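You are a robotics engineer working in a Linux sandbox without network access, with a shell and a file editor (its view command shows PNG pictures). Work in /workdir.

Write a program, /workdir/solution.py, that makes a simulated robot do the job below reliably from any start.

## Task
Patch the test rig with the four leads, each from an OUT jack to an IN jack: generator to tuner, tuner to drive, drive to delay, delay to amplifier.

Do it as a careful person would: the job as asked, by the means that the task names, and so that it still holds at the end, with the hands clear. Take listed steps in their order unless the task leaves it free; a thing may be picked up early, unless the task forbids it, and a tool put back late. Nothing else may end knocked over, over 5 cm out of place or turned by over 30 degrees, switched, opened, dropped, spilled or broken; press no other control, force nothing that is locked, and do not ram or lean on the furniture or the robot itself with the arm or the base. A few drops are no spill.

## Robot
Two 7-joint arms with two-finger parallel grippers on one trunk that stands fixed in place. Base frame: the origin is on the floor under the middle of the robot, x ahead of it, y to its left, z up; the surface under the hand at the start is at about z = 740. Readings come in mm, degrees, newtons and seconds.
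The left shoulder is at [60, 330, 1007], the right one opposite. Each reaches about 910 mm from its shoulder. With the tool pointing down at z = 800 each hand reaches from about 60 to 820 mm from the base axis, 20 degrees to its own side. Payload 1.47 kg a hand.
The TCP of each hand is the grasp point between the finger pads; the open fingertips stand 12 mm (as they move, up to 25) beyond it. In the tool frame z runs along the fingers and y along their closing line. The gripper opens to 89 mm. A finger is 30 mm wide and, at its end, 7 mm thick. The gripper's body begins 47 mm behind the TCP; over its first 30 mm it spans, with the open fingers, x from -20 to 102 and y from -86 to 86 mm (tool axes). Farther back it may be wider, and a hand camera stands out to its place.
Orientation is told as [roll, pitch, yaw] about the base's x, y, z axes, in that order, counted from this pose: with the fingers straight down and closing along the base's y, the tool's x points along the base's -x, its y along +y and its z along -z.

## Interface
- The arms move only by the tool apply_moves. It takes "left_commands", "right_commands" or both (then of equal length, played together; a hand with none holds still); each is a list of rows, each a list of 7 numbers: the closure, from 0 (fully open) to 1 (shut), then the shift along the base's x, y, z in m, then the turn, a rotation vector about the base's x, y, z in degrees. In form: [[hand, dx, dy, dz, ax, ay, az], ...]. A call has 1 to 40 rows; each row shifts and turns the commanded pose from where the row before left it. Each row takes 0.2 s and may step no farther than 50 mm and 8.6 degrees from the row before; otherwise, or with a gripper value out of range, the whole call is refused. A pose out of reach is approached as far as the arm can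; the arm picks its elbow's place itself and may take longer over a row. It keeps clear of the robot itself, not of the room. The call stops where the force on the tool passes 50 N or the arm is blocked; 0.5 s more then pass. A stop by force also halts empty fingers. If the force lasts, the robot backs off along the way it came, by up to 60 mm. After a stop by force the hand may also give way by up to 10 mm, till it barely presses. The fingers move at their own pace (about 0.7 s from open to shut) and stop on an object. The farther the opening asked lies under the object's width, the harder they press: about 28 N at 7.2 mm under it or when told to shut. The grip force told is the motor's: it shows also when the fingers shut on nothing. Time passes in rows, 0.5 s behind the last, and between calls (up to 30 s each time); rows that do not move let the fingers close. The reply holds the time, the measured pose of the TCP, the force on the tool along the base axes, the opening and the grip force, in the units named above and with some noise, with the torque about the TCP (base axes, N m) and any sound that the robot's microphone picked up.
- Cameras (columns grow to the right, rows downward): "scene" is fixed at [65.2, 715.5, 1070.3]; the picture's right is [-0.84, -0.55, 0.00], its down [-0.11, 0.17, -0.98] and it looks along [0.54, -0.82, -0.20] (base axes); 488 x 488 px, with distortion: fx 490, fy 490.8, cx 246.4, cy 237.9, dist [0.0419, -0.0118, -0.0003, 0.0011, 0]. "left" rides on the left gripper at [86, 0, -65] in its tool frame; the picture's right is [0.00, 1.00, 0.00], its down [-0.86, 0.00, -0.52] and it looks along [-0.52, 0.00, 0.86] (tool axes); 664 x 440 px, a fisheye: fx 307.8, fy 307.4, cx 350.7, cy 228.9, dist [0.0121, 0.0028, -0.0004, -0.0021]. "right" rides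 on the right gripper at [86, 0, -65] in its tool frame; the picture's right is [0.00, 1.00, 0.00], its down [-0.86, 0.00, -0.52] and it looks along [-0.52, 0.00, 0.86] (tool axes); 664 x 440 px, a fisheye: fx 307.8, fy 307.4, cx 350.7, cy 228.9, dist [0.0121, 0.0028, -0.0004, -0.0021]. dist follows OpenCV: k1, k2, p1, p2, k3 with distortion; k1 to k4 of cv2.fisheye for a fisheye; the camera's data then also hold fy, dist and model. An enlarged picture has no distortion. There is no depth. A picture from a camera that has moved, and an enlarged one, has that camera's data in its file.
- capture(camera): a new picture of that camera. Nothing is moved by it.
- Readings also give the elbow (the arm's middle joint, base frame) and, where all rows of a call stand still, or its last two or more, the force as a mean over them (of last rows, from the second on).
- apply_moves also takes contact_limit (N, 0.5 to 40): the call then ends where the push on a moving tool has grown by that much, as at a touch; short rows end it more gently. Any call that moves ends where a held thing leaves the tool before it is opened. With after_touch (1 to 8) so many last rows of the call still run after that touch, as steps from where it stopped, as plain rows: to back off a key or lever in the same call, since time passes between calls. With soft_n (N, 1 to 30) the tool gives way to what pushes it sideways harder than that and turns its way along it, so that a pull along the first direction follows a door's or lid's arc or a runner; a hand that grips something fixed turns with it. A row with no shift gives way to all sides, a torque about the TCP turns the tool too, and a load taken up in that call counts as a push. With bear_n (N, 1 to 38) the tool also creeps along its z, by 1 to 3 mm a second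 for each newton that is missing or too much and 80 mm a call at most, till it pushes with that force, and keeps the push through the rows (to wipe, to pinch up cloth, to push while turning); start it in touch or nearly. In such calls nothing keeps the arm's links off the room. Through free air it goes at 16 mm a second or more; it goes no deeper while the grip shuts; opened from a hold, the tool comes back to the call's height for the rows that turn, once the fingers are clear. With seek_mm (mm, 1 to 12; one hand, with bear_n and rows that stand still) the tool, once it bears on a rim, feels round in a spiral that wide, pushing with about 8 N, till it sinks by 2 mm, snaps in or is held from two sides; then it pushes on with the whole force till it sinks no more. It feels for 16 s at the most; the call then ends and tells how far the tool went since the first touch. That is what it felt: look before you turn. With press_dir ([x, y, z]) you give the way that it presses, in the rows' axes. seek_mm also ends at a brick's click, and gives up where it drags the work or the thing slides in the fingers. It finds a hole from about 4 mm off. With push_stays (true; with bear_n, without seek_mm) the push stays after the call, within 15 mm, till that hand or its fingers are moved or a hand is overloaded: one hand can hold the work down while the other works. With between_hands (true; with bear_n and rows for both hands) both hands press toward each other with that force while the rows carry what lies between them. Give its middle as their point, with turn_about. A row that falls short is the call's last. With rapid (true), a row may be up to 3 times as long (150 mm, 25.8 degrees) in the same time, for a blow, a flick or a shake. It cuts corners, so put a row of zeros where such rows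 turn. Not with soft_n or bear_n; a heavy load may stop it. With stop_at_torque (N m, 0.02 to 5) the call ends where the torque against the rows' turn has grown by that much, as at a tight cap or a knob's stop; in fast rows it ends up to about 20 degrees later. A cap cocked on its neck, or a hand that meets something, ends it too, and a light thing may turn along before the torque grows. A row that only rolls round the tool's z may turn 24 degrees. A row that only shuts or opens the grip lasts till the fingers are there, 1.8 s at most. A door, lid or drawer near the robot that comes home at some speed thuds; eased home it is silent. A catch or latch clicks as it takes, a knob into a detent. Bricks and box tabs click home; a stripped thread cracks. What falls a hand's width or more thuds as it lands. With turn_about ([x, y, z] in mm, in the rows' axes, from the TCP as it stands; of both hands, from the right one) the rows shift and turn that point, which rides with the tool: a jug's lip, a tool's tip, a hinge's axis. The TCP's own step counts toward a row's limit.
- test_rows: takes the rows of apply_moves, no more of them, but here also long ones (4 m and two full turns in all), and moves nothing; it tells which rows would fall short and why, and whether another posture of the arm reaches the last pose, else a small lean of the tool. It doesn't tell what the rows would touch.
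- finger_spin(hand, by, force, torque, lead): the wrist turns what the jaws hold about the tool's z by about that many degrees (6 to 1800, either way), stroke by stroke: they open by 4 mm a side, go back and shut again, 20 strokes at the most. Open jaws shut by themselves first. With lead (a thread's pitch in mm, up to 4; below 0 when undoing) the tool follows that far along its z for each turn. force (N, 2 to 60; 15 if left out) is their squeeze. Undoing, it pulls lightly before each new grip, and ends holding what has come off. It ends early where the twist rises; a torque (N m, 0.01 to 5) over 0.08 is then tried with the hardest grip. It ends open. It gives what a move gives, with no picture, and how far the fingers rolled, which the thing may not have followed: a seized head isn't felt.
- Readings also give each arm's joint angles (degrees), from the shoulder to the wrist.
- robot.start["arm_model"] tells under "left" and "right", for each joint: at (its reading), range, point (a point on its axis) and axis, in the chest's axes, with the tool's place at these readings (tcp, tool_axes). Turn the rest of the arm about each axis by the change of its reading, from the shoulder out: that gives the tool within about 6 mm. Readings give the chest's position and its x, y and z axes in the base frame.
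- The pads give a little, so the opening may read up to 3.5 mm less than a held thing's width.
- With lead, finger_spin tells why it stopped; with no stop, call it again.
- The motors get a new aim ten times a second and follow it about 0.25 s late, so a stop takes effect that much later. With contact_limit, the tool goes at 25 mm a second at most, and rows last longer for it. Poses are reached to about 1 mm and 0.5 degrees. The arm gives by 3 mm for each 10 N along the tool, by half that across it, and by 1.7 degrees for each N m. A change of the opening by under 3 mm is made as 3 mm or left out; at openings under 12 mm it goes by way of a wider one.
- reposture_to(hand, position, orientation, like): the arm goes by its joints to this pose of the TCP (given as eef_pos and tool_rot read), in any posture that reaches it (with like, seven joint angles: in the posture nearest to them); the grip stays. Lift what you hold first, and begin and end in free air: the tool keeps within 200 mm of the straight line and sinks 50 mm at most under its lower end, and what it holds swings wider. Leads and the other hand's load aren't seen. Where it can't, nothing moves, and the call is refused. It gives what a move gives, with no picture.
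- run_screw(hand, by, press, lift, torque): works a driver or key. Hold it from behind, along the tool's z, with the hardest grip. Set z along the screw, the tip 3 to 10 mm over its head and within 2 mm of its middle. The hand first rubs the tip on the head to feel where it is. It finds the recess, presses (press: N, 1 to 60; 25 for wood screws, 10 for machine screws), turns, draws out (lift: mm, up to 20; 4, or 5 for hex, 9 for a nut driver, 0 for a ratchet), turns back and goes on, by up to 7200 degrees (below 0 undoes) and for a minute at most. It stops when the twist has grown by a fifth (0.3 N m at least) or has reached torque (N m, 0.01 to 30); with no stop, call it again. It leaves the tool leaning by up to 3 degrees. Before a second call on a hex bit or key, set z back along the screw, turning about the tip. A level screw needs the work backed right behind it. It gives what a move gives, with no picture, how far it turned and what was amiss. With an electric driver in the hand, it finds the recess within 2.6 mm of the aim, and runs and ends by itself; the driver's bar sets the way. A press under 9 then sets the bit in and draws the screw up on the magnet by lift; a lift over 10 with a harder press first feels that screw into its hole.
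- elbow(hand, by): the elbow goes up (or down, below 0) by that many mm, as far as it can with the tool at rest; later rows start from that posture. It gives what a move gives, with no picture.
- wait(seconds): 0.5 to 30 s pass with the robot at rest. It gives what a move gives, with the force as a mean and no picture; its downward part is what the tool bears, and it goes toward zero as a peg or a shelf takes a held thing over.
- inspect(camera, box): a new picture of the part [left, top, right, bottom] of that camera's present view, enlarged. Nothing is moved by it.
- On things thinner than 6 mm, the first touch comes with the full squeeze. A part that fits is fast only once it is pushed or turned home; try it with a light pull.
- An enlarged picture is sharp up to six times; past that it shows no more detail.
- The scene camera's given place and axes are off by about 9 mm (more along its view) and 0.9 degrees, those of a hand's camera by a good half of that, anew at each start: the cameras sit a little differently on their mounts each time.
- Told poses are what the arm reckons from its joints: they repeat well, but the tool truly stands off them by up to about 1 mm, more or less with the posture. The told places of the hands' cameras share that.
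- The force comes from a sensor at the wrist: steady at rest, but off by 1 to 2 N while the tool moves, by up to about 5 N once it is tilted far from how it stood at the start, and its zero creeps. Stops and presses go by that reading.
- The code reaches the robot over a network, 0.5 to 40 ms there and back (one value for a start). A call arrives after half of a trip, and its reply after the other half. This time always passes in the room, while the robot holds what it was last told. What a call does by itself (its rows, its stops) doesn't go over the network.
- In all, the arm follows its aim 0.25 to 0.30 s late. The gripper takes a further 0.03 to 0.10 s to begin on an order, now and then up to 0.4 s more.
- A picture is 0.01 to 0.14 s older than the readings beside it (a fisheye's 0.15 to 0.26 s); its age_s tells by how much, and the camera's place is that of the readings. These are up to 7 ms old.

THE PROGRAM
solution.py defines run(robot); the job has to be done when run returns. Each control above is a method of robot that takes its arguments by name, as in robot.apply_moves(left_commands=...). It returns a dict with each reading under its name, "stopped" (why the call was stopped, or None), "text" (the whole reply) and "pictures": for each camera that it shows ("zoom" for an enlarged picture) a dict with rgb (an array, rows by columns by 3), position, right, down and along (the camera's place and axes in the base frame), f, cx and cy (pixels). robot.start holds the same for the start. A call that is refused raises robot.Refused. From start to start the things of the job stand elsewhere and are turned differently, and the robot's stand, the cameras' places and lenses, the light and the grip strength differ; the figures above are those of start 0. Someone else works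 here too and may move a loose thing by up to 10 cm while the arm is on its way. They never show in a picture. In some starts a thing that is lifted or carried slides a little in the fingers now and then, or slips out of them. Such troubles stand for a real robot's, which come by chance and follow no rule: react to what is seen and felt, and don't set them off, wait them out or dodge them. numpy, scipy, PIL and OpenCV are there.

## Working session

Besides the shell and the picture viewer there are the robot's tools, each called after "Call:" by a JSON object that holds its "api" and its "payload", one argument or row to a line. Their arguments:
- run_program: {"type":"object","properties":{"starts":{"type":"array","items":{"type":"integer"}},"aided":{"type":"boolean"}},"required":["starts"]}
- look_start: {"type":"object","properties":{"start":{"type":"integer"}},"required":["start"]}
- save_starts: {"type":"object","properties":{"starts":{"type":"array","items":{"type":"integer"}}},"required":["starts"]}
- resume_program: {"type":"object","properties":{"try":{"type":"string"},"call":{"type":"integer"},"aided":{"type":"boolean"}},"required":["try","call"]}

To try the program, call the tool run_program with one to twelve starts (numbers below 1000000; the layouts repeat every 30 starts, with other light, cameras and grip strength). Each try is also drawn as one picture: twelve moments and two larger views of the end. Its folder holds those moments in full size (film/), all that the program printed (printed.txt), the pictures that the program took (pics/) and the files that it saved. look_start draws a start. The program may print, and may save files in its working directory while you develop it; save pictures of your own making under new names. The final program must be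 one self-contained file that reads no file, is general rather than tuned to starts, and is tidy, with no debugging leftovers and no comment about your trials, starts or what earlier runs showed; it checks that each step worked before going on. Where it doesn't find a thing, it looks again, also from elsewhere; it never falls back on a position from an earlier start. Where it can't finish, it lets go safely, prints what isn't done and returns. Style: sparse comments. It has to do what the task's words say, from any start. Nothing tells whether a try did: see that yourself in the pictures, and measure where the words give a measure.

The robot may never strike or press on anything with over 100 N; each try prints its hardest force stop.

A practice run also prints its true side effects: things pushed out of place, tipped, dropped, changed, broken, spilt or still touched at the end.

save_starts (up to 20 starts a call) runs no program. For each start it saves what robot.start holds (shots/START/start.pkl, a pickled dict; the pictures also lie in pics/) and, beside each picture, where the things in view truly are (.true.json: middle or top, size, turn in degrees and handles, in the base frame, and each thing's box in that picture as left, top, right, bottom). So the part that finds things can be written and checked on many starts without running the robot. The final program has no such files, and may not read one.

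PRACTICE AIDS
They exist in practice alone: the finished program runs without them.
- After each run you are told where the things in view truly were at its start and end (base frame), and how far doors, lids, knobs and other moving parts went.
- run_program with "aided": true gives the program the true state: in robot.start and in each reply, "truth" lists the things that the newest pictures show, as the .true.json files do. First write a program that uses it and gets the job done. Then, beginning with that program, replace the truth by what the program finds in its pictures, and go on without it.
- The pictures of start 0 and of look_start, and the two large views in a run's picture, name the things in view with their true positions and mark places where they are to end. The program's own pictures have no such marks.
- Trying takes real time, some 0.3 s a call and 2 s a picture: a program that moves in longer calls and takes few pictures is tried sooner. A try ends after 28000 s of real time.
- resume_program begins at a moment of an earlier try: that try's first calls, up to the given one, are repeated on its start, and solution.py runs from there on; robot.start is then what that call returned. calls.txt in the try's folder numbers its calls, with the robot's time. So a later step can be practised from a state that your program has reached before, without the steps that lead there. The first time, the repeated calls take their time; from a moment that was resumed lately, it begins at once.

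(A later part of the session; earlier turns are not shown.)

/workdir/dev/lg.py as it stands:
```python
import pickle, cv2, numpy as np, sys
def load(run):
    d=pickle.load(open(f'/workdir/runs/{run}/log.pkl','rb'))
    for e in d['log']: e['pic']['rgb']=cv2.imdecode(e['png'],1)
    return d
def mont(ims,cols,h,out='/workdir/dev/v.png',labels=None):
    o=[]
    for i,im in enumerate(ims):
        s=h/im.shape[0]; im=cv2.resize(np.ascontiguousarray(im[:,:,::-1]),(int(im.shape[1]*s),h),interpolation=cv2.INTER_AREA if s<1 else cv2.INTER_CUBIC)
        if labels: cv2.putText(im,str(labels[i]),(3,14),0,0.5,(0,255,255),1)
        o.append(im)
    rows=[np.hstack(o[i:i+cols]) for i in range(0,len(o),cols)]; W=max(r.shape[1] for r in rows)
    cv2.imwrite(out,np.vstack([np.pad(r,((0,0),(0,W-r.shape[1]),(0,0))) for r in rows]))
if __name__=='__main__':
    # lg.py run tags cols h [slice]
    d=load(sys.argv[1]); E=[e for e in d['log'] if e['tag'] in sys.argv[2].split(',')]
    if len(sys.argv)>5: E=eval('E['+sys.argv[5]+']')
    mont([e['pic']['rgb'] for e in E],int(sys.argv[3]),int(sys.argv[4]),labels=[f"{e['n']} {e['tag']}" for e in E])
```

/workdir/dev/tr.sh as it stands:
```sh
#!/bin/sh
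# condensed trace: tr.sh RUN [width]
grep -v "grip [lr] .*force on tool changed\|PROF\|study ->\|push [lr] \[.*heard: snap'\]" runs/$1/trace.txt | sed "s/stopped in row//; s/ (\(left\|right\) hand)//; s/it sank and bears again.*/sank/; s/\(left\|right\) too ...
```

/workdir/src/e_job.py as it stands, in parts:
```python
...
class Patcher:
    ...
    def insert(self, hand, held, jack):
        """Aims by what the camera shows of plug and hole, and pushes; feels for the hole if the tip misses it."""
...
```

Call:
{"api": "run_program", "payload": {
  "starts": [72,74,83,61,63,64,66,68,70,76,79,88],
  "aided": true
}}

```text
start 72: the program ran to its end; ended at 1497 s after 804 calls; force stops 0; side effects: none; picture: runs/036_start72/film.png
truly, at the start (base frame, mm): red patch lead middle [391.0, 101.0, 743.0]; red plug middle [511.0, 129.0, 747.0], turned -93.0 degrees; red plug middle [507.0, 60.0, 747.0], turned -93.0 degrees; yellow patch lead middle [517.0, 111.0, 745.0]; yellow plug middle [638.0, 128.0, 747.0], turned -97.0 degrees; yellow plug middle [630.0, 58.0, 747.0], turned -97.0 degrees; green patch lead middle [522.0, -72.0, 743.0]; green plug middle [642.0, -42.0, 747.0], turned -92.0 degrees; green plug middle [639.0, -112.0, 747.0], turned -92.0 degrees; purple patch lead middle [451.0, -174.0, 743.0]; purple plug middle [569.0, -211.0, 747.0], turned -124.0 degrees; purple plug middle [530.0, -269.0, 747.0], turned -124.0 degrees; cedar brace middle [520.0, 341.0, 745.0], turned 0.0 degrees; cedar brace middle [520.0, 383.0, 745.0], turned 0.0 degrees; cedar brace middle [600.0, 341.0, 745.0], turned 0.0 degrees; cedar brace middle [600.0, 383.0, 745.0], turned 0.0 degrees
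truly, at the end (base frame, mm): red patch lead middle [587.0, 126.0, 763.0]; red plug middle [692.0, 220.0, 788.0], turned -90.0 degrees; red plug middle [692.0, 22.0, 788.0], turned -90.0 degrees; yellow patch lead middle [580.0, 64.0, 766.0]; yellow plug middle [692.0, 130.0, 788.0], turned -90.0 degrees; yellow plug middle [692.0, -18.0, 788.0], turned -90.0 degrees; green patch lead middle [581.0, -1.0, 769.0]; green plug middle [692.0, 90.0, 788.0], turned -90.0 degrees; green plug middle [692.0, -86.0, 788.0], turned -90.0 degrees; purple patch lead middle [577.0, -166.0, 765.0]; purple plug middle [692.0, -126.0, 788.0], turned -90.0 degrees; purple plug middle [692.0, -208.0, 788.0], turned -90.0 degrees; cedar brace middle [520.0, 383.0, 745.0], turned 0.0 degrees; cedar brace middle [520.0, 341.0, 745.0], turned 0.0 degrees; finger brace middle [520.0, 425.0, 746.0], turned 0.0 degrees; finger brace middle [520.0, 465.0, 746.0], turned 0.0 degrees
All four leads are patched.
real 1851 calls 804

start 74: the program ran to its end; ended at 1922 s after 986 calls; force stops 0; side effects: none; picture: runs/036_start74/film.png
truly, at the start (base frame, mm): red patch lead middle [485.0, 157.0, 745.0]; red plug middle [596.0, 216.0, 747.0], turned -79.0 degrees; red plug middle [606.0, 145.0, 747.0], turned -79.0 degrees; yellow patch lead middle [505.0, 65.0, 744.0]; yellow plug middle [629.0, 66.0, 747.0], turned -104.0 degrees; yellow plug middle [610.0, -1.0, 747.0], turned -106.0 degrees; green patch lead middle [465.0, -73.0, 743.0]; green plug middle [587.0, -58.0, 747.0], turned -99.0 degrees; green plug middle [576.0, -127.0, 747.0], turned -99.0 degrees; purple patch lead middle [479.0, -203.0, 743.0]; purple plug middle [600.0, -181.0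, 747.0], turned -96.0 degrees; purple plug middle [593.0, -251.0, 747.0], turned -96.0 degrees; cedar brace middle [520.0, 341.0, 745.0], turned 0.0 degrees
truly, at the end (base frame, mm): red patch lead middle [597.0, 138.0, 764.0]; red plug middle [692.0, 220.0, 788.0], turned -90.0 degrees; red plug middle [692.0, 22.0, 788.0], turned -90.0 degrees; yellow patch lead middle [628.0, 58.0, 757.0]; yellow plug middle [681.0, -34.0, 747.0], turned 24.0 degrees; yellow plug middle [692.0, -18.0, 788.0], turned 90.0 degrees; green patch lead middle [583.0, 3.0, 763.0]; green plug middle [692.0, 90.0, 788.0], turned -90.0 degrees; green plug middle [692.0, -86.0, 788.0], turned -90.0 degrees; purple patch lead middle [577.0, -165.0, 765.0]; purple plug middle [692.0, -126.0, 788.0], turned -90.0 degrees; purple plug middle [692.0, -208.0, 788.0], turned -90.0 degrees; cedar brace middle [520.0, 383.0, 745.0], turned 0.0 degrees; cedar brace middle [520.0, 341.0, 745.0], turned 0.0 degrees; finger brace middle [520.0, 425.0, 746.0], turned 0.0 degrees; finger brace middle [520.0, 465.0, 746.0], turned 0.0 degrees
Not done: tuner to drive
real 2199 calls 986

start 83: the program ran to its end; ended at 1285 s after 708 calls; force stops 0; side effects: none; picture: runs/036_start83/film.png
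truly, at the start (base frame, mm): red patch lead middle [415.0, 277.0, 743.0]; red plug middle [532.0, 316.0, 747.0], turned -88.0 degrees; red plug middle [535.0, 246.0, 747.0], turned -88.0 degrees; yellow patch lead middle [471.0, 103.0, 746.0]; yellow plug middle [580.0, 167.0, 747.0], turned -78.0 degrees; yellow plug middle [591.0, 97.0, 747.0], turned -73.0 degrees; green patch lead middle [487.0, 9.0, 744.0]; green plug middle [604.0, 29.0, 747.0], turned -98.0 degrees; green plug middle [605.0, -35.0, 747.0], turned -95.0 degrees; purple patch lead middle [507.0, -137.0, 743.0]; purple plug middle [619.0, -86.0, 747.0], turned -82.0 degrees; purple plug middle [629.0, -155.0, 747.0], turned -82.0 degrees
truly, at the end (base frame, mm): red patch lead middle [582.0, 219.0, 778.0]; red plug middle [692.0, 320.0, 788.0], turned -90.0 degrees; red plug middle [692.0, 122.0, 788.0], turned -90.0 degrees; yellow patch lead middle [579.0, 157.0, 766.0]; yellow plug middle [692.0, 230.0, 788.0], turned -90.0 degrees; yellow plug middle [692.0, 82.0, 788.0], turned -90.0 degrees; green patch lead middle [583.0, 103.0, 765.0]; green plug middle [692.0, 190.0, 788.0], turned -90.0 degrees; green plug middle [692.0, 14.0, 788.0], turned -89.0 degrees; purple patch lead middle [577.0, -66.0, 765.0]; purple plug middle [692.0, -26.0, 788.0], turned -90.0 degrees; purple plug middle [692.0, -108.0, 788.0], turned -90.0 degrees; cedar brace middle [520.0, 441.0, 745.0], turned 0.0 degrees; cedar brace middle [520.0, 483.0, 745.0], turned 0.0 degrees; cedar brace middle [600.0, 441.0, 745.0], turned 0.0 degrees; cedar brace middle [600.0, 483.0, 745.0], turned 0.0 degrees
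All four leads are patched.
real 1555 calls 708

start 61: the program ran to its end; ended at 1013 s after 564 calls; force stops 0; side effects: none; picture: runs/036_start61/film.png
truly, at the start (base frame, mm): red patch lead middle [490.0, 287.0, 743.0]; red plug middle [613.0, 273.0, 747.0], turned -113.0 degrees; red plug middle [585.0, 209.0, 747.0], turned -113.0 degrees; yellow patch lead middle [462.0, -22.0, 743.0]; yellow plug middle [557.0, 56.0, 747.0], turned -67.0 degrees; yellow plug middle [584.0, -8.0, 747.0], turned -67.0 degrees; green patch lead middle [526.0, -126.0, 743.0]; green plug middle [643.0, -89.0, 747.0], turned -89.0 degrees; green plug middle [645.0, -159.0, 747.0], turned -89.0 degrees; purple patch lead middle [447.0, -260.0, 743.0]; purple plug middle [555.0, -201.0, 747.0], turned -77.0 degrees; purple plug middle [570.0, -269.0, 747.0], turned -77.0 degrees; cedar brace middle [520.0, 341.0, 745.0], turned 0.0 degrees; cedar brace middle [520.0, 383.0, 745.0], turned 0.0 degrees
truly, at the end (base frame, mm): red patch lead middle [584.0, 120.0, 770.0]; red plug middle [692.0, 220.0, 788.0], turned -90.0 degrees; red plug middle [692.0, 22.0, 788.0], turned -90.0 degrees; yellow patch lead middle [580.0, 55.0, 764.0]; yellow plug middle [692.0, 130.0, 788.0], turned -90.0 degrees; yellow plug middle [692.0, -18.0, 788.0], turned -90.0 degrees; green patch lead middle [581.0, 4.0, 768.0]; green plug middle [692.0, 90.0, 788.0], turned -90.0 degrees; green plug middle [692.0, -86.0, 788.0], turned -90.0 degrees; purple patch lead middle [577.0, -166.0, 765.0]; purple plug middle [692.0, -126.0, 788.0], turned -90.0 degrees; purple plug middle [692.0, -208.0, 788.0], turned -90.0 degrees; cedar brace middle [520.0,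 383.0, 745.0], turned 0.0 degrees; cedar brace middle [520.0, 341.0, 745.0], turned 0.0 degrees; finger brace middle [520.0, 425.0, 746.0], turned 0.0 degrees; finger brace middle [520.0, 465.0, 746.0], turned 0.0 degrees
All four leads are patched.
real 1224 calls 564

start 63: the program ran to its end; ended at 1306 s after 715 calls; force stops 0; side effects: none; picture: runs/036_start63/film.png
truly, at the start (base frame, mm): red patch lead middle [517.0, 273.0, 743.0]; red plug middle [640.0, 283.0, 747.0], turned -101.0 degrees; red plug middle [627.0, 215.0, 747.0], turned -101.0 degrees; yellow patch lead middle [485.0, 133.0, 743.0]; yellow plug middle [601.0, 174.0, 747.0], turned -87.0 degrees; yellow plug middle [605.0, 104.0, 747.0], turned -87.0 degrees; green patch lead middle [501.0, -30.0, 744.0]; green plug middle [603.0, 34.0, 747.0], turned -78.0 degrees; green plug middle [618.0, -35.0, 747.0], turned -78.0 degrees; purple patch lead middle [401.0, -74.0, 744.0]; purple plug middle [523.0, -56.0, 748.0], turned -98.0 degrees; purple plug middle [513.0, -125.0, 747.0], turned -98.0 degrees; cedar brace middle [520.0, 391.0, 745.0], turned 0.0 degrees; cedar brace middle [520.0, 433.0, 745.0], turned 0.0 degrees; cedar brace middle [600.0, 391.0, 745.0], turned 0.0 degrees; cedar brace middle [600.0, 433.0, 745.0], turned 0.0 degrees
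truly, at the end (base frame, mm): red patch lead middle [584.0, 171.0, 769.0]; red plug middle [692.0, 270.0, 788.0], turned -90.0 degrees; red plug middle [692.0, 72.0, 788.0], turned -90.0 degrees; yellow patch lead middle [580.0, 107.0, 764.0]; yellow plug middle [692.0, 180.0, 788.0], turned -90.0 degrees; yellow plug middle [692.0, 32.0, 788.0], turned -90.0 degrees; green patch lead middle [586.0, 54.0, 771.0]; green plug middle [692.0, 140.0, 788.0], turned -90.0 degrees; green plug middle [692.0, -36.0, 788.0], turned -90.0 degrees; purple patch lead middle [577.0, -118.0, 765.0]; purple plug middle [692.0, -76.0, 788.0], turned -91.0 degrees; purple plug middle [692.0, -158.0, 788.0], turned -90.0 degrees; cedar brace middle [520.0, 391.0, 745.0], turned 0.0 degrees; cedar brace middle [520.0, 433.0, 745.0], turned 0.0 degrees; finger brace middle [520.0, 475.0, 746.0], turned 0.0 degrees; cedar brace middle [600.0, 391.0, 745.0], turned 0.0 degrees
All four leads are patched.
real 1518 calls 715

start 64: the program ran to its end; ended at 971 s after 547 calls; force stops 0; side effects: none; picture: runs/036_start64/film.png
truly, at the start (base frame, mm): red patch lead middle [443.0, 241.0, 743.0]; red plug middle [566.0, 227.0, 747.0], turned -113.0 degrees; red plug middle [539.0, 163.0, 747.0], turned -113.0 degrees; yellow patch lead middle [519.0, 113.0, 743.0]; yellow plug middle [639.0, 80.0, 747.0], turned -123.0 degrees; yellow plug middle [600.0, 21.0, 747.0], turned -123.0 degrees; green patch lead middle [483.0, -71.0, 743.0]; green plug middle [607.0, -73.0, 747.0], turned -107.0 degrees; green plug middle [586.0, -140.0, 747.0], turned -107.0 degrees; purple patch lead middle [512.0, -228.0, 743.0]; purple plug middle [635.0, -236.0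, 747.0], turned -110.0 degrees; purple plug middle [610.0, -302.0, 747.0], turned -110.0 degrees; cedar brace middle [520.0, 341.0, 745.0], turned 0.0 degrees; cedar brace middle [600.0, 341.0, 745.0], turned 0.0 degrees; cedar brace middle [520.0, 383.0, 745.0], turned 0.0 degrees; cedar brace middle [600.0, 383.0, 745.0], turned 0.0 degrees
truly, at the end (base frame, mm): red patch lead middle [585.0, 120.0, 767.0]; red plug middle [692.0, 220.0, 788.0], turned -90.0 degrees; red plug middle [692.0, 22.0, 788.0], turned -90.0 degrees; yellow patch lead middle [580.0, 53.0, 764.0]; yellow plug middle [692.0, 130.0, 788.0], turned -90.0 degrees; yellow plug middle [692.0, -18.0, 788.0], turned -90.0 degrees; green patch lead middle [581.0, 4.0, 768.0]; green plug middle [692.0, 90.0, 788.0], turned -90.0 degrees; green plug middle [692.0, -85.0, 788.0], turned -90.0 degrees; purple patch lead middle [577.0, -166.0, 765.0]; purple plug middle [692.0, -126.0, 788.0], turned -90.0 degrees; purple plug middle [692.0, -208.0, 788.0], turned -90.0 degrees; cedar brace middle [520.0, 383.0, 745.0], turned 0.0 degrees; cedar brace middle [520.0, 341.0, 745.0], turned 0.0 degrees; finger brace middle [520.0, 425.0, 746.0], turned 0.0 degrees; finger brace middle [520.0, 465.0, 746.0], turned 0.0 degrees
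All four leads are patched.
real 1186 calls 547

start 66: the program ran to its end; ended at 1181 s after 661 calls; force stops 0; side effects: none; picture: runs/036_start66/film.png
truly, at the start (base frame, mm): red patch lead middle [464.0, 228.0, 743.0]; red plug middle [586.0, 247.0, 747.0], turned -97.0 degrees; red plug middle [577.0, 177.0, 747.0], turned -97.0 degrees; yellow patch lead middle [488.0, 69.0, 743.0]; yellow plug middle [603.0, 114.0, 747.0], turned -85.0 degrees; yellow plug middle [609.0, 45.0, 747.0], turned -85.0 degrees; green patch lead middle [453.0, -81.0, 743.0]; green plug middle [565.0, -30.0, 747.0], turned -82.0 degrees; green plug middle [575.0, -100.0, 747.0], turned -82.0 degrees; purple patch lead middle [518.0, -269.0, 743.0]; purple plug middle [640.0, -257.0, 747.0], turned -101.0 degrees; purple plug middle [628.0, -325.0, 747.0], turned -101.0 degrees; cedar brace middle [520.0, 341.0, 745.0], turned 0.0 degrees; cedar brace middle [520.0, 383.0, 745.0], turned 0.0 degrees; cedar brace middle [600.0, 341.0, 745.0], turned 0.0 degrees; cedar brace middle [600.0, 383.0, 745.0], turned 0.0 degrees
truly, at the end (base frame, mm): red patch lead middle [585.0, 121.0, 767.0]; red plug middle [692.0, 220.0, 788.0], turned -90.0 degrees; red plug middle [692.0, 22.0, 788.0], turned -90.0 degrees; yellow patch lead middle [580.0, 58.0, 764.0]; yellow plug middle [692.0, 130.0, 788.0], turned -90.0 degrees; yellow plug middle [692.0, -18.0, 788.0], turned -90.0 degrees; green patch lead middle [581.0, 7.0, 768.0]; green plug middle [692.0, 90.0, 788.0], turned -90.0 degrees; green plug middle [692.0, -86.0, 788.0], turned -90.0 degrees; purple patch lead middle [577.0, -166.0, 765.0]; purple plug middle [692.0, -126.0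, 788.0], turned -90.0 degrees; purple plug middle [692.0, -208.0, 788.0], turned -90.0 degrees; cedar brace middle [520.0, 383.0, 745.0], turned 0.0 degrees; cedar brace middle [520.0, 341.0, 745.0], turned 0.0 degrees; finger brace middle [520.0, 425.0, 746.0], turned 0.0 degrees; finger brace middle [520.0, 465.0, 746.0], turned 0.0 degrees
All four leads are patched.
real 1491 calls 661

start 68: the program ran to its end; ended at 1028 s after 578 calls; force stops 0; side effects: none; picture: runs/036_start68/film.png
truly, at the start (base frame, mm): red patch lead middle [469.0, 258.0, 743.0]; red plug middle [559.0, 343.0, 747.0], turned -62.0 degrees; red plug middle [592.0, 281.0, 747.0], turned -62.0 degrees; yellow patch lead middle [458.0, 153.0, 743.0]; yellow plug middle [580.0, 178.0, 747.0], turned -96.0 degrees; yellow plug middle [572.0, 108.0, 747.0], turned -96.0 degrees; green patch lead middle [497.0, -73.0, 743.0]; green plug middle [595.0, 1.0, 747.0], turned -69.0 degrees; green plug middle [620.0, -63.0, 747.0], turned -70.0 degrees; purple patch lead middle [459.0, -202.0, 743.0]; purple plug middle [572.0, -156.0, 747.0], turned -81.0 degrees; purple plug middle [577.0, -202.0, 747.0], turned -76.0 degrees; cedar brace middle [520.0, 441.0, 745.0], turned 0.0 degrees
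truly, at the end (base frame, mm): red patch lead middle [586.0, 220.0, 765.0]; red plug middle [692.0, 320.0, 788.0], turned -90.0 degrees; red plug middle [692.0, 122.0, 788.0], turned -90.0 degrees; yellow patch lead middle [580.0, 155.0, 765.0]; yellow plug middle [692.0, 230.0, 788.0], turned -90.0 degrees; yellow plug middle [692.0, 82.0, 788.0], turned -90.0 degrees; green patch lead middle [581.0, 104.0, 767.0]; green plug middle [692.0, 190.0, 788.0], turned -90.0 degrees; green plug middle [692.0, 14.0, 788.0], turned -90.0 degrees; purple patch lead middle [577.0, -65.0, 765.0]; purple plug middle [692.0, -26.0, 788.0], turned -90.0 degrees; purple plug middle [692.0, -108.0, 788.0], turned -90.0 degrees; cedar brace middle [520.0, 441.0, 745.0], turned 0.0 degrees; cedar brace middle [520.0, 483.0, 745.0], turned 0.0 degrees; cedar brace middle [600.0, 441.0, 745.0], turned 0.0 degrees; cedar brace middle [600.0, 483.0, 745.0], turned 0.0 degrees
All four leads are patched.
real 1300 calls 578

start 70: the program ran to its end; ended at 765 s after 452 calls; force stops 0; side effects: none; picture: runs/036_start70/film.png
truly, at the start (base frame, mm): red patch lead middle [472.0, 182.0, 743.0]; red plug middle [566.0, 262.0, 747.0], turned -66.0 degrees; red plug middle [595.0, 198.0, 747.0], turned -66.0 degrees; yellow patch lead middle [485.0, 72.0, 743.0]; yellow plug middle [596.0, 127.0, 747.0], turned -80.0 degrees; yellow plug middle [608.0, 59.0, 747.0], turned -80.0 degrees; green patch lead middle [479.0, -45.0, 743.0]; green plug middle [602.0, -41.0, 747.0], turned -104.0 degrees; green plug middle [585.0, -109.0, 747.0], turned -104.0 degrees; purple patch lead middle [460.0, -239.0, 743.0]; purple plug middle [559.0, -166.0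, 747.0], turned -70.0 degrees; purple plug middle [583.0, -231.0, 747.0], turned -70.0 degrees; cedar brace middle [520.0, 391.0, 745.0], turned 0.0 degrees; cedar brace middle [520.0, 433.0, 745.0], turned 0.0 degrees; cedar brace middle [600.0, 391.0, 745.0], turned 0.0 degrees; finger brace middle [520.0, 475.0, 746.0], turned 0.0 degrees
truly, at the end (base frame, mm): red patch lead middle [584.0, 170.0, 770.0]; red plug middle [692.0, 270.0, 788.0], turned -90.0 degrees; red plug middle [692.0, 72.0, 788.0], turned -90.0 degrees; yellow patch lead middle [580.0, 104.0, 764.0]; yellow plug middle [692.0, 180.0, 788.0], turned -90.0 degrees; yellow plug middle [692.0, 32.0, 788.0], turned -90.0 degrees; green patch lead middle [581.0, 54.0, 768.0]; green plug middle [692.0, 140.0, 788.0], turned -90.0 degrees; green plug middle [692.0, -36.0, 788.0], turned -90.0 degrees; purple patch lead middle [577.0, -115.0, 765.0]; purple plug middle [692.0, -76.0, 788.0], turned -90.0 degrees; purple plug middle [692.0, -158.0, 788.0], turned -90.0 degrees; cedar brace middle [520.0, 391.0, 745.0], turned 0.0 degrees; cedar brace middle [520.0, 433.0, 745.0], turned 0.0 degrees; finger brace middle [520.0, 475.0, 746.0], turned 0.0 degrees; cedar brace middle [600.0, 391.0, 745.0], turned 0.0 degrees
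All four leads are patched.
real 1017 calls 452

start 76: the program ran to its end; ended at 1065 s after 594 calls; force stops 0; side effects: none; picture: runs/036_start76/film.png
truly, at the start (base frame, mm): red patch lead middle [505.0, 209.0, 743.0]; red plug middle [615.0, 264.0, 747.0], turned -80.0 degrees; red plug middle [627.0, 196.0, 747.0], turned -79.0 degrees; yellow patch lead middle [477.0, 128.0, 745.0]; yellow plug middle [600.0, 139.0, 747.0], turned -97.0 degrees; yellow plug middle [587.0, 75.0, 747.0], turned -102.0 degrees; green patch lead middle [464.0, -6.0, 743.0]; green plug middle [587.0, 2.0, 747.0], turned -103.0 degrees; green plug middle [572.0, -66.0, 747.0], turned -103.0 degrees; purple patch lead middle [510.0, -213.0, 743.0]; purple plug middle [598.0, -126.0, 747.0], turned -62.0 degrees; purple plug middle [631.0, -188.0, 747.0], turned -62.0 degrees; cedar brace middle [520.0, 391.0, 745.0], turned 0.0 degrees; cedar brace middle [520.0, 433.0, 745.0], turned 0.0 degrees; cedar brace middle [600.0, 391.0, 745.0], turned 0.0 degrees; finger brace middle [520.0, 475.0, 746.0], turned 0.0 degrees
truly, at the end (base frame, mm): red patch lead middle [585.0, 171.0, 768.0]; red plug middle [692.0, 270.0, 788.0], turned -90.0 degrees; red plug middle [692.0, 72.0, 788.0], turned -90.0 degrees; yellow patch lead middle [580.0, 105.0, 764.0]; yellow plug middle [692.0, 180.0, 788.0], turned -90.0 degrees; yellow plug middle [692.0, 32.0, 788.0], turned -90.0 degrees; green patch lead middle [580.0, 52.0, 771.0]; green plug middle [692.0, 140.0, 788.0], turned -90.0 degrees; green plug middle [692.0, -36.0, 788.0], turned -90.0 degrees; purple patch lead middle [577.0, -116.0, 765.0]; purple plug middle [692.0, -76.0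, 788.0], turned -90.0 degrees; purple plug middle [692.0, -158.0, 788.0], turned -90.0 degrees; cedar brace middle [520.0, 391.0, 745.0], turned 0.0 degrees; cedar brace middle [520.0, 433.0, 745.0], turned 0.0 degrees; finger brace middle [520.0, 475.0, 746.0], turned 0.0 degrees; cedar brace middle [600.0, 391.0, 745.0], turned 0.0 degrees
All four leads are patched.
real 1339 calls 594

start 79: the program ran to its end; ended at 2146 s after 1100 calls; force stops 0; side effects: yellow patch is still touched; green patch is still touched; picture: runs/036_start79/film.png
truly, at the start (base frame, mm): red patch lead middle [502.0, 260.0, 743.0]; red plug middle [607.0, 326.0, 747.0], turned -74.0 degrees; red plug middle [626.0, 258.0, 747.0], turned -74.0 degrees; yellow patch lead middle [484.0, 57.0, 743.0]; yellow plug middle [594.0, 114.0, 747.0], turned -79.0 degrees; yellow plug middle [607.0, 45.0, 747.0], turned -80.0 degrees; green patch lead middle [466.0, -13.0, 745.0]; green plug middle [590.0, -18.0, 747.0], turned -103.0 degrees; green plug middle [568.0, -78.0, 747.0], turned -108.0 degrees; purple patch lead middle [489.0, -133.0, 743.0]; purple plug middle [612.0, -138.0, 747.0], turned -109.0 degrees; purple plug middle [590.0, -204.0, 747.0], turned -109.0 degrees; cedar brace middle [520.0, 391.0, 745.0], turned 0.0 degrees; cedar brace middle [520.0, 433.0, 745.0], turned 0.0 degrees; cedar brace middle [600.0, 391.0, 745.0], turned 0.0 degrees; finger brace middle [520.0, 475.0, 746.0], turned 0.0 degrees
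truly, at the end (base frame, mm): red patch lead middle [586.0, 170.0, 765.0]; red plug middle [692.0, 270.0, 788.0], turned -90.0 degrees; red plug middle [692.0, 72.0, 788.0], turned -90.0 degrees; yellow patch lead middle [560.0, 15.0, 764.0]; yellow plug middle [648.0, 57.0, 747.0], turned 120.0 degrees; yellow plug middle [692.0, 32.0, 788.0], turned 90.0 degrees; green patch lead middle [582.0, 34.0, 775.0]; green plug middle [692.0, 140.0, 788.0], turned -89.0 degrees; green plug middle [691.0, -36.0, 788.0], turned -90.0 degrees; purple patch lead middle [577.0, -106.0, 767.0]; purple plug middle [692.0, -76.0, 788.0], turned -90.0 degrees; purple plug middle [692.0, -158.0, 788.0], turned -90.0 degrees; cedar brace middle [520.0, 391.0, 745.0], turned 0.0 degrees; cedar brace middle [600.0, 391.0, 745.0], turned 0.0 degrees; cedar brace middle [520.0, 433.0, 745.0], turned 0.0 degrees; cedar brace middle [600.0, 433.0, 745.0], turned 0.0 degrees
Giving up CRASH SystemError('dev call limit')
real 2572 calls 1101

start 88: the program ran to its end; ended at 1267 s after 691 calls; force stops 0; side effects: none; picture: runs/036_start88/film.png
truly, at the start (base frame, mm): red patch lead middle [482.0, 211.0, 743.0]; red plug middle [605.0, 202.0, 747.0], turned -110.0 degrees; red plug middle [581.0, 137.0, 747.0], turned -110.0 degrees; yellow patch lead middle [506.0, 72.0, 743.0]; yellow plug middle [629.0, 63.0, 747.0], turned -111.0 degrees; yellow plug middle [604.0, -2.0, 747.0], turned -111.0 degrees; green patch lead middle [523.0, -181.0, 743.0]; green plug middle [599.0, -83.0, 747.0], turned -55.0 degrees; green plug middle [640.0, -140.0, 747.0], turned -55.0 degrees; purple patch lead middle [449.0, -261.0, 745.0]; purple plug middle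 [568.0, -233.0, 747.0], turned -93.0 degrees; purple plug middle [566.0, -302.0, 747.0], turned -93.0 degrees; cedar brace middle [520.0, 291.0, 745.0], turned 0.0 degrees; cedar brace middle [520.0, 333.0, 745.0], turned 0.0 degrees; cedar brace middle [600.0, 291.0, 745.0], turned 0.0 degrees; finger brace middle [520.0, 375.0, 746.0], turned 0.0 degrees
truly, at the end (base frame, mm): red patch lead middle [585.0, 70.0, 767.0]; red plug middle [692.0, 170.0, 788.0], turned -90.0 degrees; red plug middle [692.0, -28.0, 788.0], turned -90.0 degrees; yellow patch lead middle [580.0, 6.0, 764.0]; yellow plug middle [692.0, 80.0, 788.0], turned -90.0 degrees; yellow plug middle [692.0, -68.0, 788.0], turned -90.0 degrees; green patch lead middle [585.0, -60.0, 770.0]; green plug middle [692.0, 40.0, 788.0], turned -90.0 degrees; green plug middle [692.0, -136.0, 788.0], turned -90.0 degrees; purple patch lead middle [577.0, -216.0, 765.0]; purple plug middle [692.0, -176.0, 788.0], turned -90.0 degrees; purple plug middle [692.0, -258.0, 788.0], turned -90.0 degrees; finger brace middle [520.0, 375.0, 746.0], turned 0.0 degrees; finger brace middle [520.0, 415.0, 746.0], turned 0.0 degrees; cedar brace middle [520.0, 333.0, 745.0], turned 0.0 degrees; finger brace middle [520.0, 455.0, 746.0], turned 0.0 degrees
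All four leads are patched.
real 1513 calls 691
```

```bash
cd /workdir; for r in 036_start74 036_start79; do echo "== $r"; sh dev/tr.sh $r 150 | grep -v "nominal\|gap [lr] .* -> -\?[012]\.\|depth .* snap \|^real\|^All\|reposture\|let_go.*TOUCH\|insert.*TOUCH\|choose" | grep -n "" | sed -n '8,200p' | grep -v overview | head -60; done
```

```text
== 036_start74
8: [174] set_opening r [ 606.2 -139.4 845.4] [-0.1 -9.9 -1.3] F [ 0.7 0. -0.7] w 23.8 ['heard: thud']
9:DROPPED at [ 606.2 -139.4 845.5] 0.0
10:Trying again: test drop
13:[244] carry l yellow[665.3 5.6]y-20 along -108 G[554.7 19.4 742.3]y-2o14 lift 0.0 to G[474.8 22.8 742.3]y-2o0
14:Trying again: the fingers shut to 0.0 mm
16:[264] carry l yellow[665.2 6.1]y-19 along -156 G[512.5 42.4 742.3]y114o14 lift 0.0 to G[479.7 115.4 742.3]y114o0
17:Trying again: something is under the fingers
19:[280] carry l yellow[665.2 6.7]y-19 along -154 G[525.4 72. 742.3]y26o14 lift 0.0 to G[597.4 106.9 742.3]y26o0
21:[303] carry r yellow[671.6 -36.8]y-52 along -174 G[542.5 83.7 742.3]y-101o14 lift 0.0 to G[526.7 5.3 742.3]y-101o0
22:Trying again: the yellow cable is no longer where it was
24:[317] carry r yellow[671.4 -36.2]y-52 along -176 G[544.1 87.1 742.3]y-116o14 lift 0.0 to G[578.6 159.3 742.3]y-116o0
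25:Trying again: the yellow cable is no longer where it was
28:DROPPED at [593.7 -76.1 845.9] 0.0
29:Trying again: test drop
32: [466] set_opening r [ 617. -128.1 845.7] [-0.3 -9.8 0.4] F [0.9 0.1 0. ] w 23.8 ['heard: thud']
33:DROPPED at [ 617. -128.1 845.6] 0.0
34:Trying again: test drop
36:[482] carry r purple[ 635.9 -135.6]y-5 along -16 G[ 619.9 -134.3]y-5o20 lift 0.0 to G[ 606.5 -135.9]y0o0
40:[604] carry r yellow[673.4 -41.7]y-57 along -140 G[560.2 52.2 742.3]y-32o14 lift 0.0 to G[492.1 94.1 742.3]y-32o0
41:Trying again: something is under the fingers
43:[620] carry r yellow[673. -44.]y-58 along -145 G[595.5 78.3 742.3]y-56o14 lift 0.0 to G[550.9 144.7 742.3]y-56o0
44:Trying again: something is under the fingers
46:[637] carry r yellow[672.9 -43.8]y-58 along -120 G[606.3 56.6 742.3]y-68o14 lift 0.0 to G[576. 130.6 742.3]y-68o0
47: [644] carry r [601.3 61.5 774.1] [ 0.1 0.1 -68.2] F [ 3.5 -1. 0.3] w 5.0 [' 7: TOUCH
48:Trying again: the right hand did not get to [576. 131. 773.]: 7: the force on the tool changed by as much as was asked; the commanded pose now lies on
50:[660] carry r yellow[673.5 -43.4]y-58 along -174 G[573.5 99.4 742.3]y0o14 lift 0.0 to G[493.5 98.9 742.3]y0o0
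51:Trying again: something is under the fingers
53:[676] carry r yellow[673. -44.5]y-57 along -89 G[620.8 28.3 742.3]y-56o14 lift 0.0 to G[577.8 93. 742.3]y-56o0
54:Trying again: something is under the fingers
56:[692] carry r yellow[672.4 -38.7]y-56 along -140 G[571.4 61.3 742.3]y-38o14 lift 0.0 to G[508. 110.1 742.3]y-38o0
57:Trying again: something is under the fingers
59:[708] carry r yellow[671.7 -39.2]y-57 along -131 G[577.5 56.1 742.3]y-32o14 lift 0.0 to G[509.6 98.4 742.3]y-32o0
60: [715] carry r [549.7 68.8 773.9] [ -0.3 0. -32.3] F [ 5.1 0.5 -0.5] w 2.9 [' 11: TOUCH
61:Trying again: the right hand did not get to [510. 98. 773.]: 11: the force on the tool changed by as much as was asked; the commanded pose now lies on
63:[736] carry r yellow[668.2 -10.9]y-44 along -127 G[564.3 64.1 742.3]y-29o14 lift 0.0 to G[494.5 103.2 742.3]y-29o0
64:Trying again: something is under the fingers
66:[752] carry r yellow[671. -10.6]y-46 along -73 G[618.1 39.5 742.3]y-33o14 lift 0.0 to G[566.8 72.5 742.3]y-33o0
67:Trying again: something is under the fingers
69:[768] carry r yellow[669.1 -13.1]y-45 along -162 G[541.2 88.1 742.3]y-110o14 lift 0.0 to G[569.1 163. 742.3]y-110o0
70:Trying again: something is under the fingers
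72:[784] carry r yellow[669.2 -16.4]y-49 along -162 G[547.2 92.3 742.3]y46o14 lift 0.0 to G[602.8 149.9 742.3]y46o0
73: [791] carry r [590.9 130.1 772.1] [-0.8 0.4 45.5] F [ 2.9 -2.1 0.6] w 3.2 [' 17: TOUCH
74:Trying again: the right hand did not get to [603. 150. 773.]: 17: the force on the tool changed by as much as was asked; the commanded pose now lies o
75: [796] let_go r [606.3 137.5 834.8] [-0.7 0.1 45.6] F [ 2.7 -1.5 -1.8] w 26.6 ['right hand out of reach, approached as far as arm can: row 15 (row 15:
76: [797] let_go r [605.1 134.8 862.9] [-0.8 -0.2 45.3] F [ 2.1 -3. -2.8] w 26.6 ['right hand out of reach, approached as far as arm can: row 7 (row 7: j
78:[809] carry r yellow[674.2 -24.7]y-68 along -123 G[596.9 77.1 742.3]y-36o14 lift 0.0 to G[531.7 123.6 742.3]y-36o0
79:Trying again: the yellow cable is no longer where it was
81:[823] carry r yellow[674.8 -25.4]y-68 along -117 G[604. 71.6 742.3]y-35o14 lift 0.0 to G[538.6 117.7 742.3]y-35o0
82:Trying again: the yellow cable is no longer where it was
84:[837] carry r yellow[674.8 -24.2]y-68 along -88 G[629.2 52.3 742.3]y-42o14 lift 0.0 to G[571.8 104.1 742.3]y-42o0
85:Trying again: something is under the fingers
87:[853] carry r yellow[675.3 -30.7]y-62 along -136 G[598.2 81.9 742.3]y-44o14 lift 0.0 to G[540.5 137.3 742.3]y-44o0
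88:Trying again: the yellow cable is no longer where it was
90:[867] carry r yellow[675.6 -30.6]y-62 along -136 G[598.6 82.1 742.3]y-44o14 lift 0.0 to G[540.8 137.4 742.3]y-44o0
91:Trying again: the yellow cable is no longer where it was
93:[881] carry r yellow[674.7 -29.8]y-62 along -128 G[603.5 77.3 742.3]y-42o14 lift 0.0 to G[544.4 131.2 742.3]y-42o0
94:Trying again: the yellow cable is no longer where it was
96:[895] carry r yellow[674.5 -29.9]y-62 along -144 G[591.4 88.4 742.3]y-47o14 lift 0.0 to G[537.3 147.3 742.3]y-47o0
97:Trying again: something is under the fingers
99:[911] carry r yellow[676.5 -35.3]y-66 along -135 G[604.7 80.7 742.3]y-48o14 lift 0.0 to G[551.3 140.2 742.3]y-48o0
== 036_start79
8:DROPPED at [595.5 281.8 847.1] 0.0
9:Trying again: test drop
12:DROPPED at [627.5 -76.9 817.1] 0.0
13:Trying again: test drop
18:[363] carry r purple[666.3 -72.2]y-39 along -133 G[533.5 -25. 742.3]y42o14 lift 0.0 to G[474.1 -78.6 742.3]y42o0
20:DROPPED at [626.7 -76.7 820.7] 0.0
21:Trying again: test drop
24:[464] carry l yellow[611.8 68.4]y-29 along -12 G[601.3 74.3]y-29o20 lift 4.8 to G[600.9 37.9]y-29o0
25:Trying again: something is under the fingers
27:[479] carry l yellow[605.8 67.3]y-32 along -32 G[578.7 84.3]y-32o20 lift 4.8 to G[571.6 58.9]y-30o0
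28: [487] insist l [570.6 58.6 770.4] [ 0.1 0.2 -30. ] F [0.1 0.3 1.2] w 13.7 [' 10: TOUCH
31:[549] carry l yellow[596.6 121.3]y84 along -123 G[587.1 -1.7 742.3]y68o14 lift 0.0 to G[556.6 -75.7 742.3]y68o0
32: [556] carry l [572.1 -42.7 772.9] [-0.3 -0.1 67.8] F [3.2 1.6 1.2] w 3.6 [' 14: TOUCH
33:Trying again: the left hand did not get to [557. -76. 773.]: 14: the force on the tool changed by as much as was asked; the commanded pose now lies on
35:[574] carry l yellow[625.7 76.7]y73 along -139 G[527.4 -37.9 742.3]y118o14 lift 0.0 to G[489.9 32.8 742.3]y118o0
36: [581] carry l [496.5 26.2 774.4] [ -0.6 0.2 117.8] F [ 4.4 -0.3 1.5] w 3.9 [' 19: TOUCH
37:Trying again: the left hand did not get to [490. 33. 773.]: 19: the force on the tool changed by as much as was asked; the commanded pose now lies on 
39:[596] carry l yellow[667.9 96.1]y45 along -122 G[582.8 8.6 742.3]y42o14 lift 0.0 to G[522.9 -44.5 742.3]y42o0
40: [603] carry l [550.4 -19.6 773.8] [-0.1 -0.3 41.8] F [3.8 0.5 1.4] w 3.1 [' 14: TOUCH
41:Trying again: the left hand did not get to [523. -44. 773.]: 14: the force on the tool changed by as much as was asked; the commanded pose now lies on
43:[621] carry l yellow[666.3 84.2]y42 along -130 G[573.2 -6.8 742.3]y35o14 lift 0.0 to G[507.6 -52.6 742.3]y35o0
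44: [628] carry l [550.1 -22.1 773.9] [-0.1 0.1 34.9] F [3.6 0.6 1.4] w 3.1 [' 11: TOUCH
45:Trying again: the left hand did not get to [508. -53. 773.]: 11: the force on the tool changed by as much as was asked; the commanded pose now lies on
47:[646] carry l yellow[667.3 81.4]y43 along -130 G[573.8 -9.2 742.3]y33o14 lift 0.0 to G[507.1 -53.3 742.3]y33o0
48: [653] carry l [550.6 -23. 774. ] [ 0. -0.5 33.6] F [3.9 0. 1.2] w 3.1 [' 11: TOUCH
49:Trying again: the left hand did not get to [507. -53. 773.]: 11: the force on the tool changed by as much as was asked; the commanded pose now lies on
51:[672] carry l yellow[668.5 98.2]y42 along -178 G[511.2 6.9 742.3]y101o14 lift 0.0 to G[495.6 85.3 742.3]y101o0
52:Trying again: something is under the fingers
54:[687] carry l yellow[668.2 99.8]y46 along -122 G[587.7 8.2 742.3]y47o14 lift 0.0 to G[532.7 -50. 742.3]y47o0
55: [694] carry l [554.6 -27.4 774. ] [-0.2 0. 47.2] F [ 3.6 -0.1 1.2] w 3.1 [' 15: TOUCH
56:Trying again: the left hand did not get to [533. -50. 773.]: 15: the force on the tool changed by as much as was asked; the commanded pose now lies on
58:[712] carry l yellow[668.4 98.3]y41 along -145 G[568.1 -7.8 742.3]y27o14 lift 0.0 to G[496.6 -43.8 742.3]y27o0
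59: [719] carry l [546.2 -17.6 775.2] [ 0.1 -0.5 26.9] F [3.7 0.3 1.1] w 3.1 [' 10: TOUCH
60:Trying again: the left hand did not get to [497. -44. 773.]: 10: the force on the tool changed by as much as was asked; the commanded pose now lies on
62:[738] carry l yellow[668.2 98.9]y43 along -146 G[568.8 -8.3 742.3]y28o14 lift 0.0 to G[497.9 -45.3 742.3]y28o0
63: [745] carry l [548.4 -17.8 774.1] [ 0. -0.1 27.5] F [2.8 0.1 1. ] w 3.1 [' 10: TOUCH
64:Trying again: the left hand did not get to [498. -45. 773.]: 10: the force on the tool changed by as much as was asked; the commanded pose now lies on
66:[761] carry l yellow[668.4 100.2]y46 along -146 G[569.3 -7.3 742.3]y28o14 lift 0.0 to G[498.6 -44.7 742.3]y28o0
67: [768] carry l [548.5 -16.8 773.8] [ 0.1 0.5 27.8] F [2.5 0.2 0.8] w 3.1 [' 10: TOUCH
68:Trying again: the left hand did not get to [499. -45. 773.]: 10: the force on the tool changed by as much as was asked; the commanded pose now lies on
70:[784] carry l yellow[669.5 100.5]y47 along -154 G[563.4 -10.7 742.3]y20o14 lift 0.0 to G[488.1 -37.7 742.3]y20o0
71: [791] carry l [547.5 -14.6 774.1] [ 0.2 -0.1 19.9] F [ 3. -0.3 1.1] w 3.1 [' 8: TOUCH
72:Trying again: the left hand did not get to [488. -38. 773.]: 8: the force on the tool changed by as much as was asked; the commanded pose now lies on 
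74:[808] carry l yellow[668.8 101.1]y43 along -146 G[570. -6.6 742.3]y28o14 lift 0.0 to G[499.4 -44.2 742.3]y28o0
75: [815] carry l [547.3 -17.9 775. ] [ 0.1 0.1 28. ] F [3.7 0.1 1.3] w 3.6 [' 10: TOUCH
76:Trying again: the left hand did not get to [499. -44. 773.]: 10: the force on the tool changed by as much as was asked; the commanded pose now lies on
78:[833] carry l yellow[629.6 35.7]y-7 along -32 G[597.9 39.9]y-7o20 lift 4.8 to G[567. 195.5]y-7o0
79:Trying again: the yellow plug is not clearly in sight
81:[846] carry l yellow[667.6 102.1]y46 along -172 G[512.9 11.5 742.3]y255o14 lift 0.0 to G[533.9 88.7 742.3]y255o0
82:Trying again: something is under the fingers
84:[861] carry l yellow[668.9 100.9]y48 along -153 G[563. -10.1 742.3]y19o14 lift 0.0 to G[487.4 -36.1 742.3]y19o0
85: [868] carry l [547.4 -14.5 774. ] [ 0. 0.1 19.2] F [2.7 0.8 0.9] w 3.6 [' 8: TOUCH
86:Trying again: the left hand did not get to [487. -36. 773.]: 8: the force on the tool changed by as much as was asked; the commanded pose now lies on 
88:[884] carry l yellow[668.1 90.3]y40 along -177 G[509.2 3.6 742.3]y100o14 lift 0.0 to G[495.1 82.3 742.3]y100o0
89:Trying again: something is under the fingers
91:[899] carry l yellow[667.8 91.4]y43 along -130 G[579.9 -4.5 742.3]y37o14 lift 0.0 to G[516.3 -53.1 742.3]y37o0
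92: [906] carry l [552.3 -25.2 774.3] [-0.4 -0.2 38. ] F [3.9 0.6 1. ] w 3.1 [' 12: TOUCH
93:Trying again: the left hand did not get to [516. -53. 773.]: 12: the force on the tool changed by as much as was asked; the commanded pose now lies on
95:[925] carry l yellow[667.2 83.]y43 along -138 G[568.5 -13.5 742.3]y27o14 lift 0.0 to G[497.2 -49.6 742.3]y27o0
96: [932] carry l [550.6 -21.6 772.9] [ 0. -0.2 27. ] F [2.4 0.6 0.6] w 3.1 [' 9: TOUCH
```

```bash
cd /workdir && for r in 036_start74 036_start79; do sh dev/tr.sh $r 170 | grep "overview ->\|DROPPED\|choose" | head -22 | cut -c1-170; echo; done; python3 - <<'EOF'
import sys; sys.path.insert(0,'dev')
from lg import *
ims=[];lab=[]
for r,ns in (('036_start74',(140,244,303,604,736,895)),('036_start79',(464,549,574,596,712,833))):
    E=[e for e in load(r)['log'] if e['tag']=='study']
    for n in ns:
        e=[e for e in E if e['n']<=n][-1]
        ims.append(e['pic']['rgb']); lab.append(f"{r} {e['n']}")
mont(ims,4,420,labels=lab)
EOF
```

```text
[33] overview -> p[ 590 -251]y-5r40 p[ 598 -181]y-5r40 g[ 572 -128]y-10r40 g[584 -60]y-10r40 y[609 -2]y-20r40 y[628 65]y-15r40 r[606 145]y10r40 r[596 216]y15r40
[33] choose -> (yellow[609.3 -1.6]y-20 tuner OUT@-18)
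DROPPED at [601.4 -8.2 845.8] 0.0
[56] overview -> p[ 590 -251]y-5r40 p[ 598 -183]y-5r40 g[ 572 -128]y-10r40 g[584 -60]y-10r40 y[628 -11]y-15r40 y[638 65]y-15r40 r[605 148]y20r40 r[593 214]y20r40
[56] choose -> (red[605.3 148.3]y20 tuner IN@22)
[107] overview -> p[ 590 -254]y-10r40 p[ 598 -183]y-5r40 g[ 572 -130]y-10r40 g[584 -59]y-5r40 y[622 -34]y-30r26 y[637 31]y20r0 r[580 194]y50r40
[107] choose -> (red[579.7 194.]y50 generator OUT@220)
[162] overview -> p[ 590 -253]y-10r40 p[ 598 -182]y-5r40 g[ 572 -129]y-10r40 g[584 -58]y-5r36 y[606 -27]y-60r34 y[646 29]y0r3
[162] choose -> (purple[ 598. -182.2]y-5 delay OUT@-126)
DROPPED at [ 606.2 -139.4 845.5] 0.0
[185] overview -> p[ 591 -250]y-20r40 p[ 624 -149]y-5r10 g[ 572 -128]y-10r13 g[582 -58]y-10r35 y[606 -28]y-60r31 y[648 32]y0r6
[185] choose -> (yellow[606. -28.2]y-60 tuner OUT@-18)
[240] overview -> p[ 593 -252]y-20r40 p[ 626 -147]y0r11 g[ 572 -128]y-10r14 g[584 -60]y-10r40 y[667 8]y-20r0
[240] choose -> (yellow[667.3 8.4]y-20 drive IN@130)
[260] overview -> p[ 591 -250]y-20r40 p[ 626 -151]y-5r10 g[ 574 -130]y-10r13 g[584 -60]y-10r40 y[667 8]y-20r0
[260] choose -> (yellow[667.3 8.4]y-20 drive IN@130)
[276] overview -> p[ 593 -250]y-20r40 p[ 626 -149]y-5r10 g[ 574 -128]y-10r14 g[584 -60]y-10r40 y[667 7]y-25r1
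[276] choose -> (yellow[666.9 6.8]y-25 drive IN@130)
[298] overview -> p[ 591 -250]y-20r40 p[ 626 -149]y-5r10 g[ 572 -128]y-10r14 g[584 -60]y-10r40 y[673 -36]y-55r0
[298] choose -> (yellow[672.9 -36.]y-55 drive IN@130)
[312] overview -> p[ 593 -251]y-20r40 p[ 626 -150]y-5r10 g[ 574 -129]y-10r13 g[584 -61]y-10r40 y[673 -37]y-55r0
[312] choose -> (yellow[672.9 -37.1]y-55 drive IN@130)

[33] overview -> p[ 589 -206]y-20r40 p[ 609 -140]y-20r38 g[565 -80]y-20r36 g[588 -21]y-15r40 y[606 41]y5r40 y[594 112]y10r40 r[626 255]y15r40 r[607 324]y20r40
[33] choose -> (yellow[606. 41.4]y5 tuner OUT@31)
DROPPED at [610.8 34.1 846.9] 0.0
[55] overview -> p[ 587 -206]y-20r40 p[ 609 -140]y-20r40 g[566 -79]y-15r37 g[584 -18]y-10r34 y[616 38]y15r40 y[595 115]y20r40 r[628 256]y15r40 r[607 325]y20r40
[55] choose -> (red[627.6 256.1]y15 tuner IN@71)
[104] overview -> p[ 589 -205]y-20r40 p[ 611 -139]y-20r40 g[568 -78]y-15r37 g[586 -17]y-10r36 y[616 38]y15r21 y[596 112]y15r35 r[600 302]y60r40
[104] choose -> (red[600. 301.8]y60 generator OUT@269)
DROPPED at [595.5 281.8 847.1] 0.0
[126] overview -> p[ 587 -206]y-20r40 p[ 609 -140]y-20r40 g[566 -79]y-15r35 g[586 -18]y-10r36 y[616 38]y15r21 y[595 115]y20r40 r[618 289]y60r40
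[126] choose -> (red[618. 289.3]y60 generator OUT@269)
[176] overview -> p[ 587 -204]y-20r40 p[ 610 -137]y-15r40 g[566 -77]y-15r37 g[584 -19]y-15r35 y[616 38]y15r37 y[597 115]y20r1
[176] choose -> (purple[ 609.6 -136.9]y-15 delay OUT@-76)
DROPPED at [627.5 -76.9 817.1] 0.0
[199] overview -> p[ 589 -206]y-25r40 p[638 -82]y-5r40 g[566 -80]y-15r40 g[584 -20]y-15r35 y[616 39]y15r35 y[598 113]y15r0
[199] choose -> (green[583.6 -19.7]y-15 drive OUT@139)
[255] overview -> p[ 587 -206]y-40r40 g[554 -89]y-60r23 p[642 -81]y-15r40 y[612 66]y-30r8 y[591 130]y20r9
[255] choose -> (green[554. -88.6]y-60 delay IN@-36)
[306] overview -> p[ 581 -190]y-55r40 p[662 -82]y-35r11 y[612 65]y-30r9 y[591 131]y20r8
[306] choose -> (purple[ 580.9 -189.7]y-55 amplifier IN@-157)
[358] overview -> p[666 -74]y-35r21 y[612 67]y-30r8 y[591 133]y20r11
[358] choose -> (purple[665.8 -73.6]y-35 delay OUT@-76)
[383] overview -> p[537 -4]y75r23 y[612 65]y-30r8 y[589 131]y20r8
```

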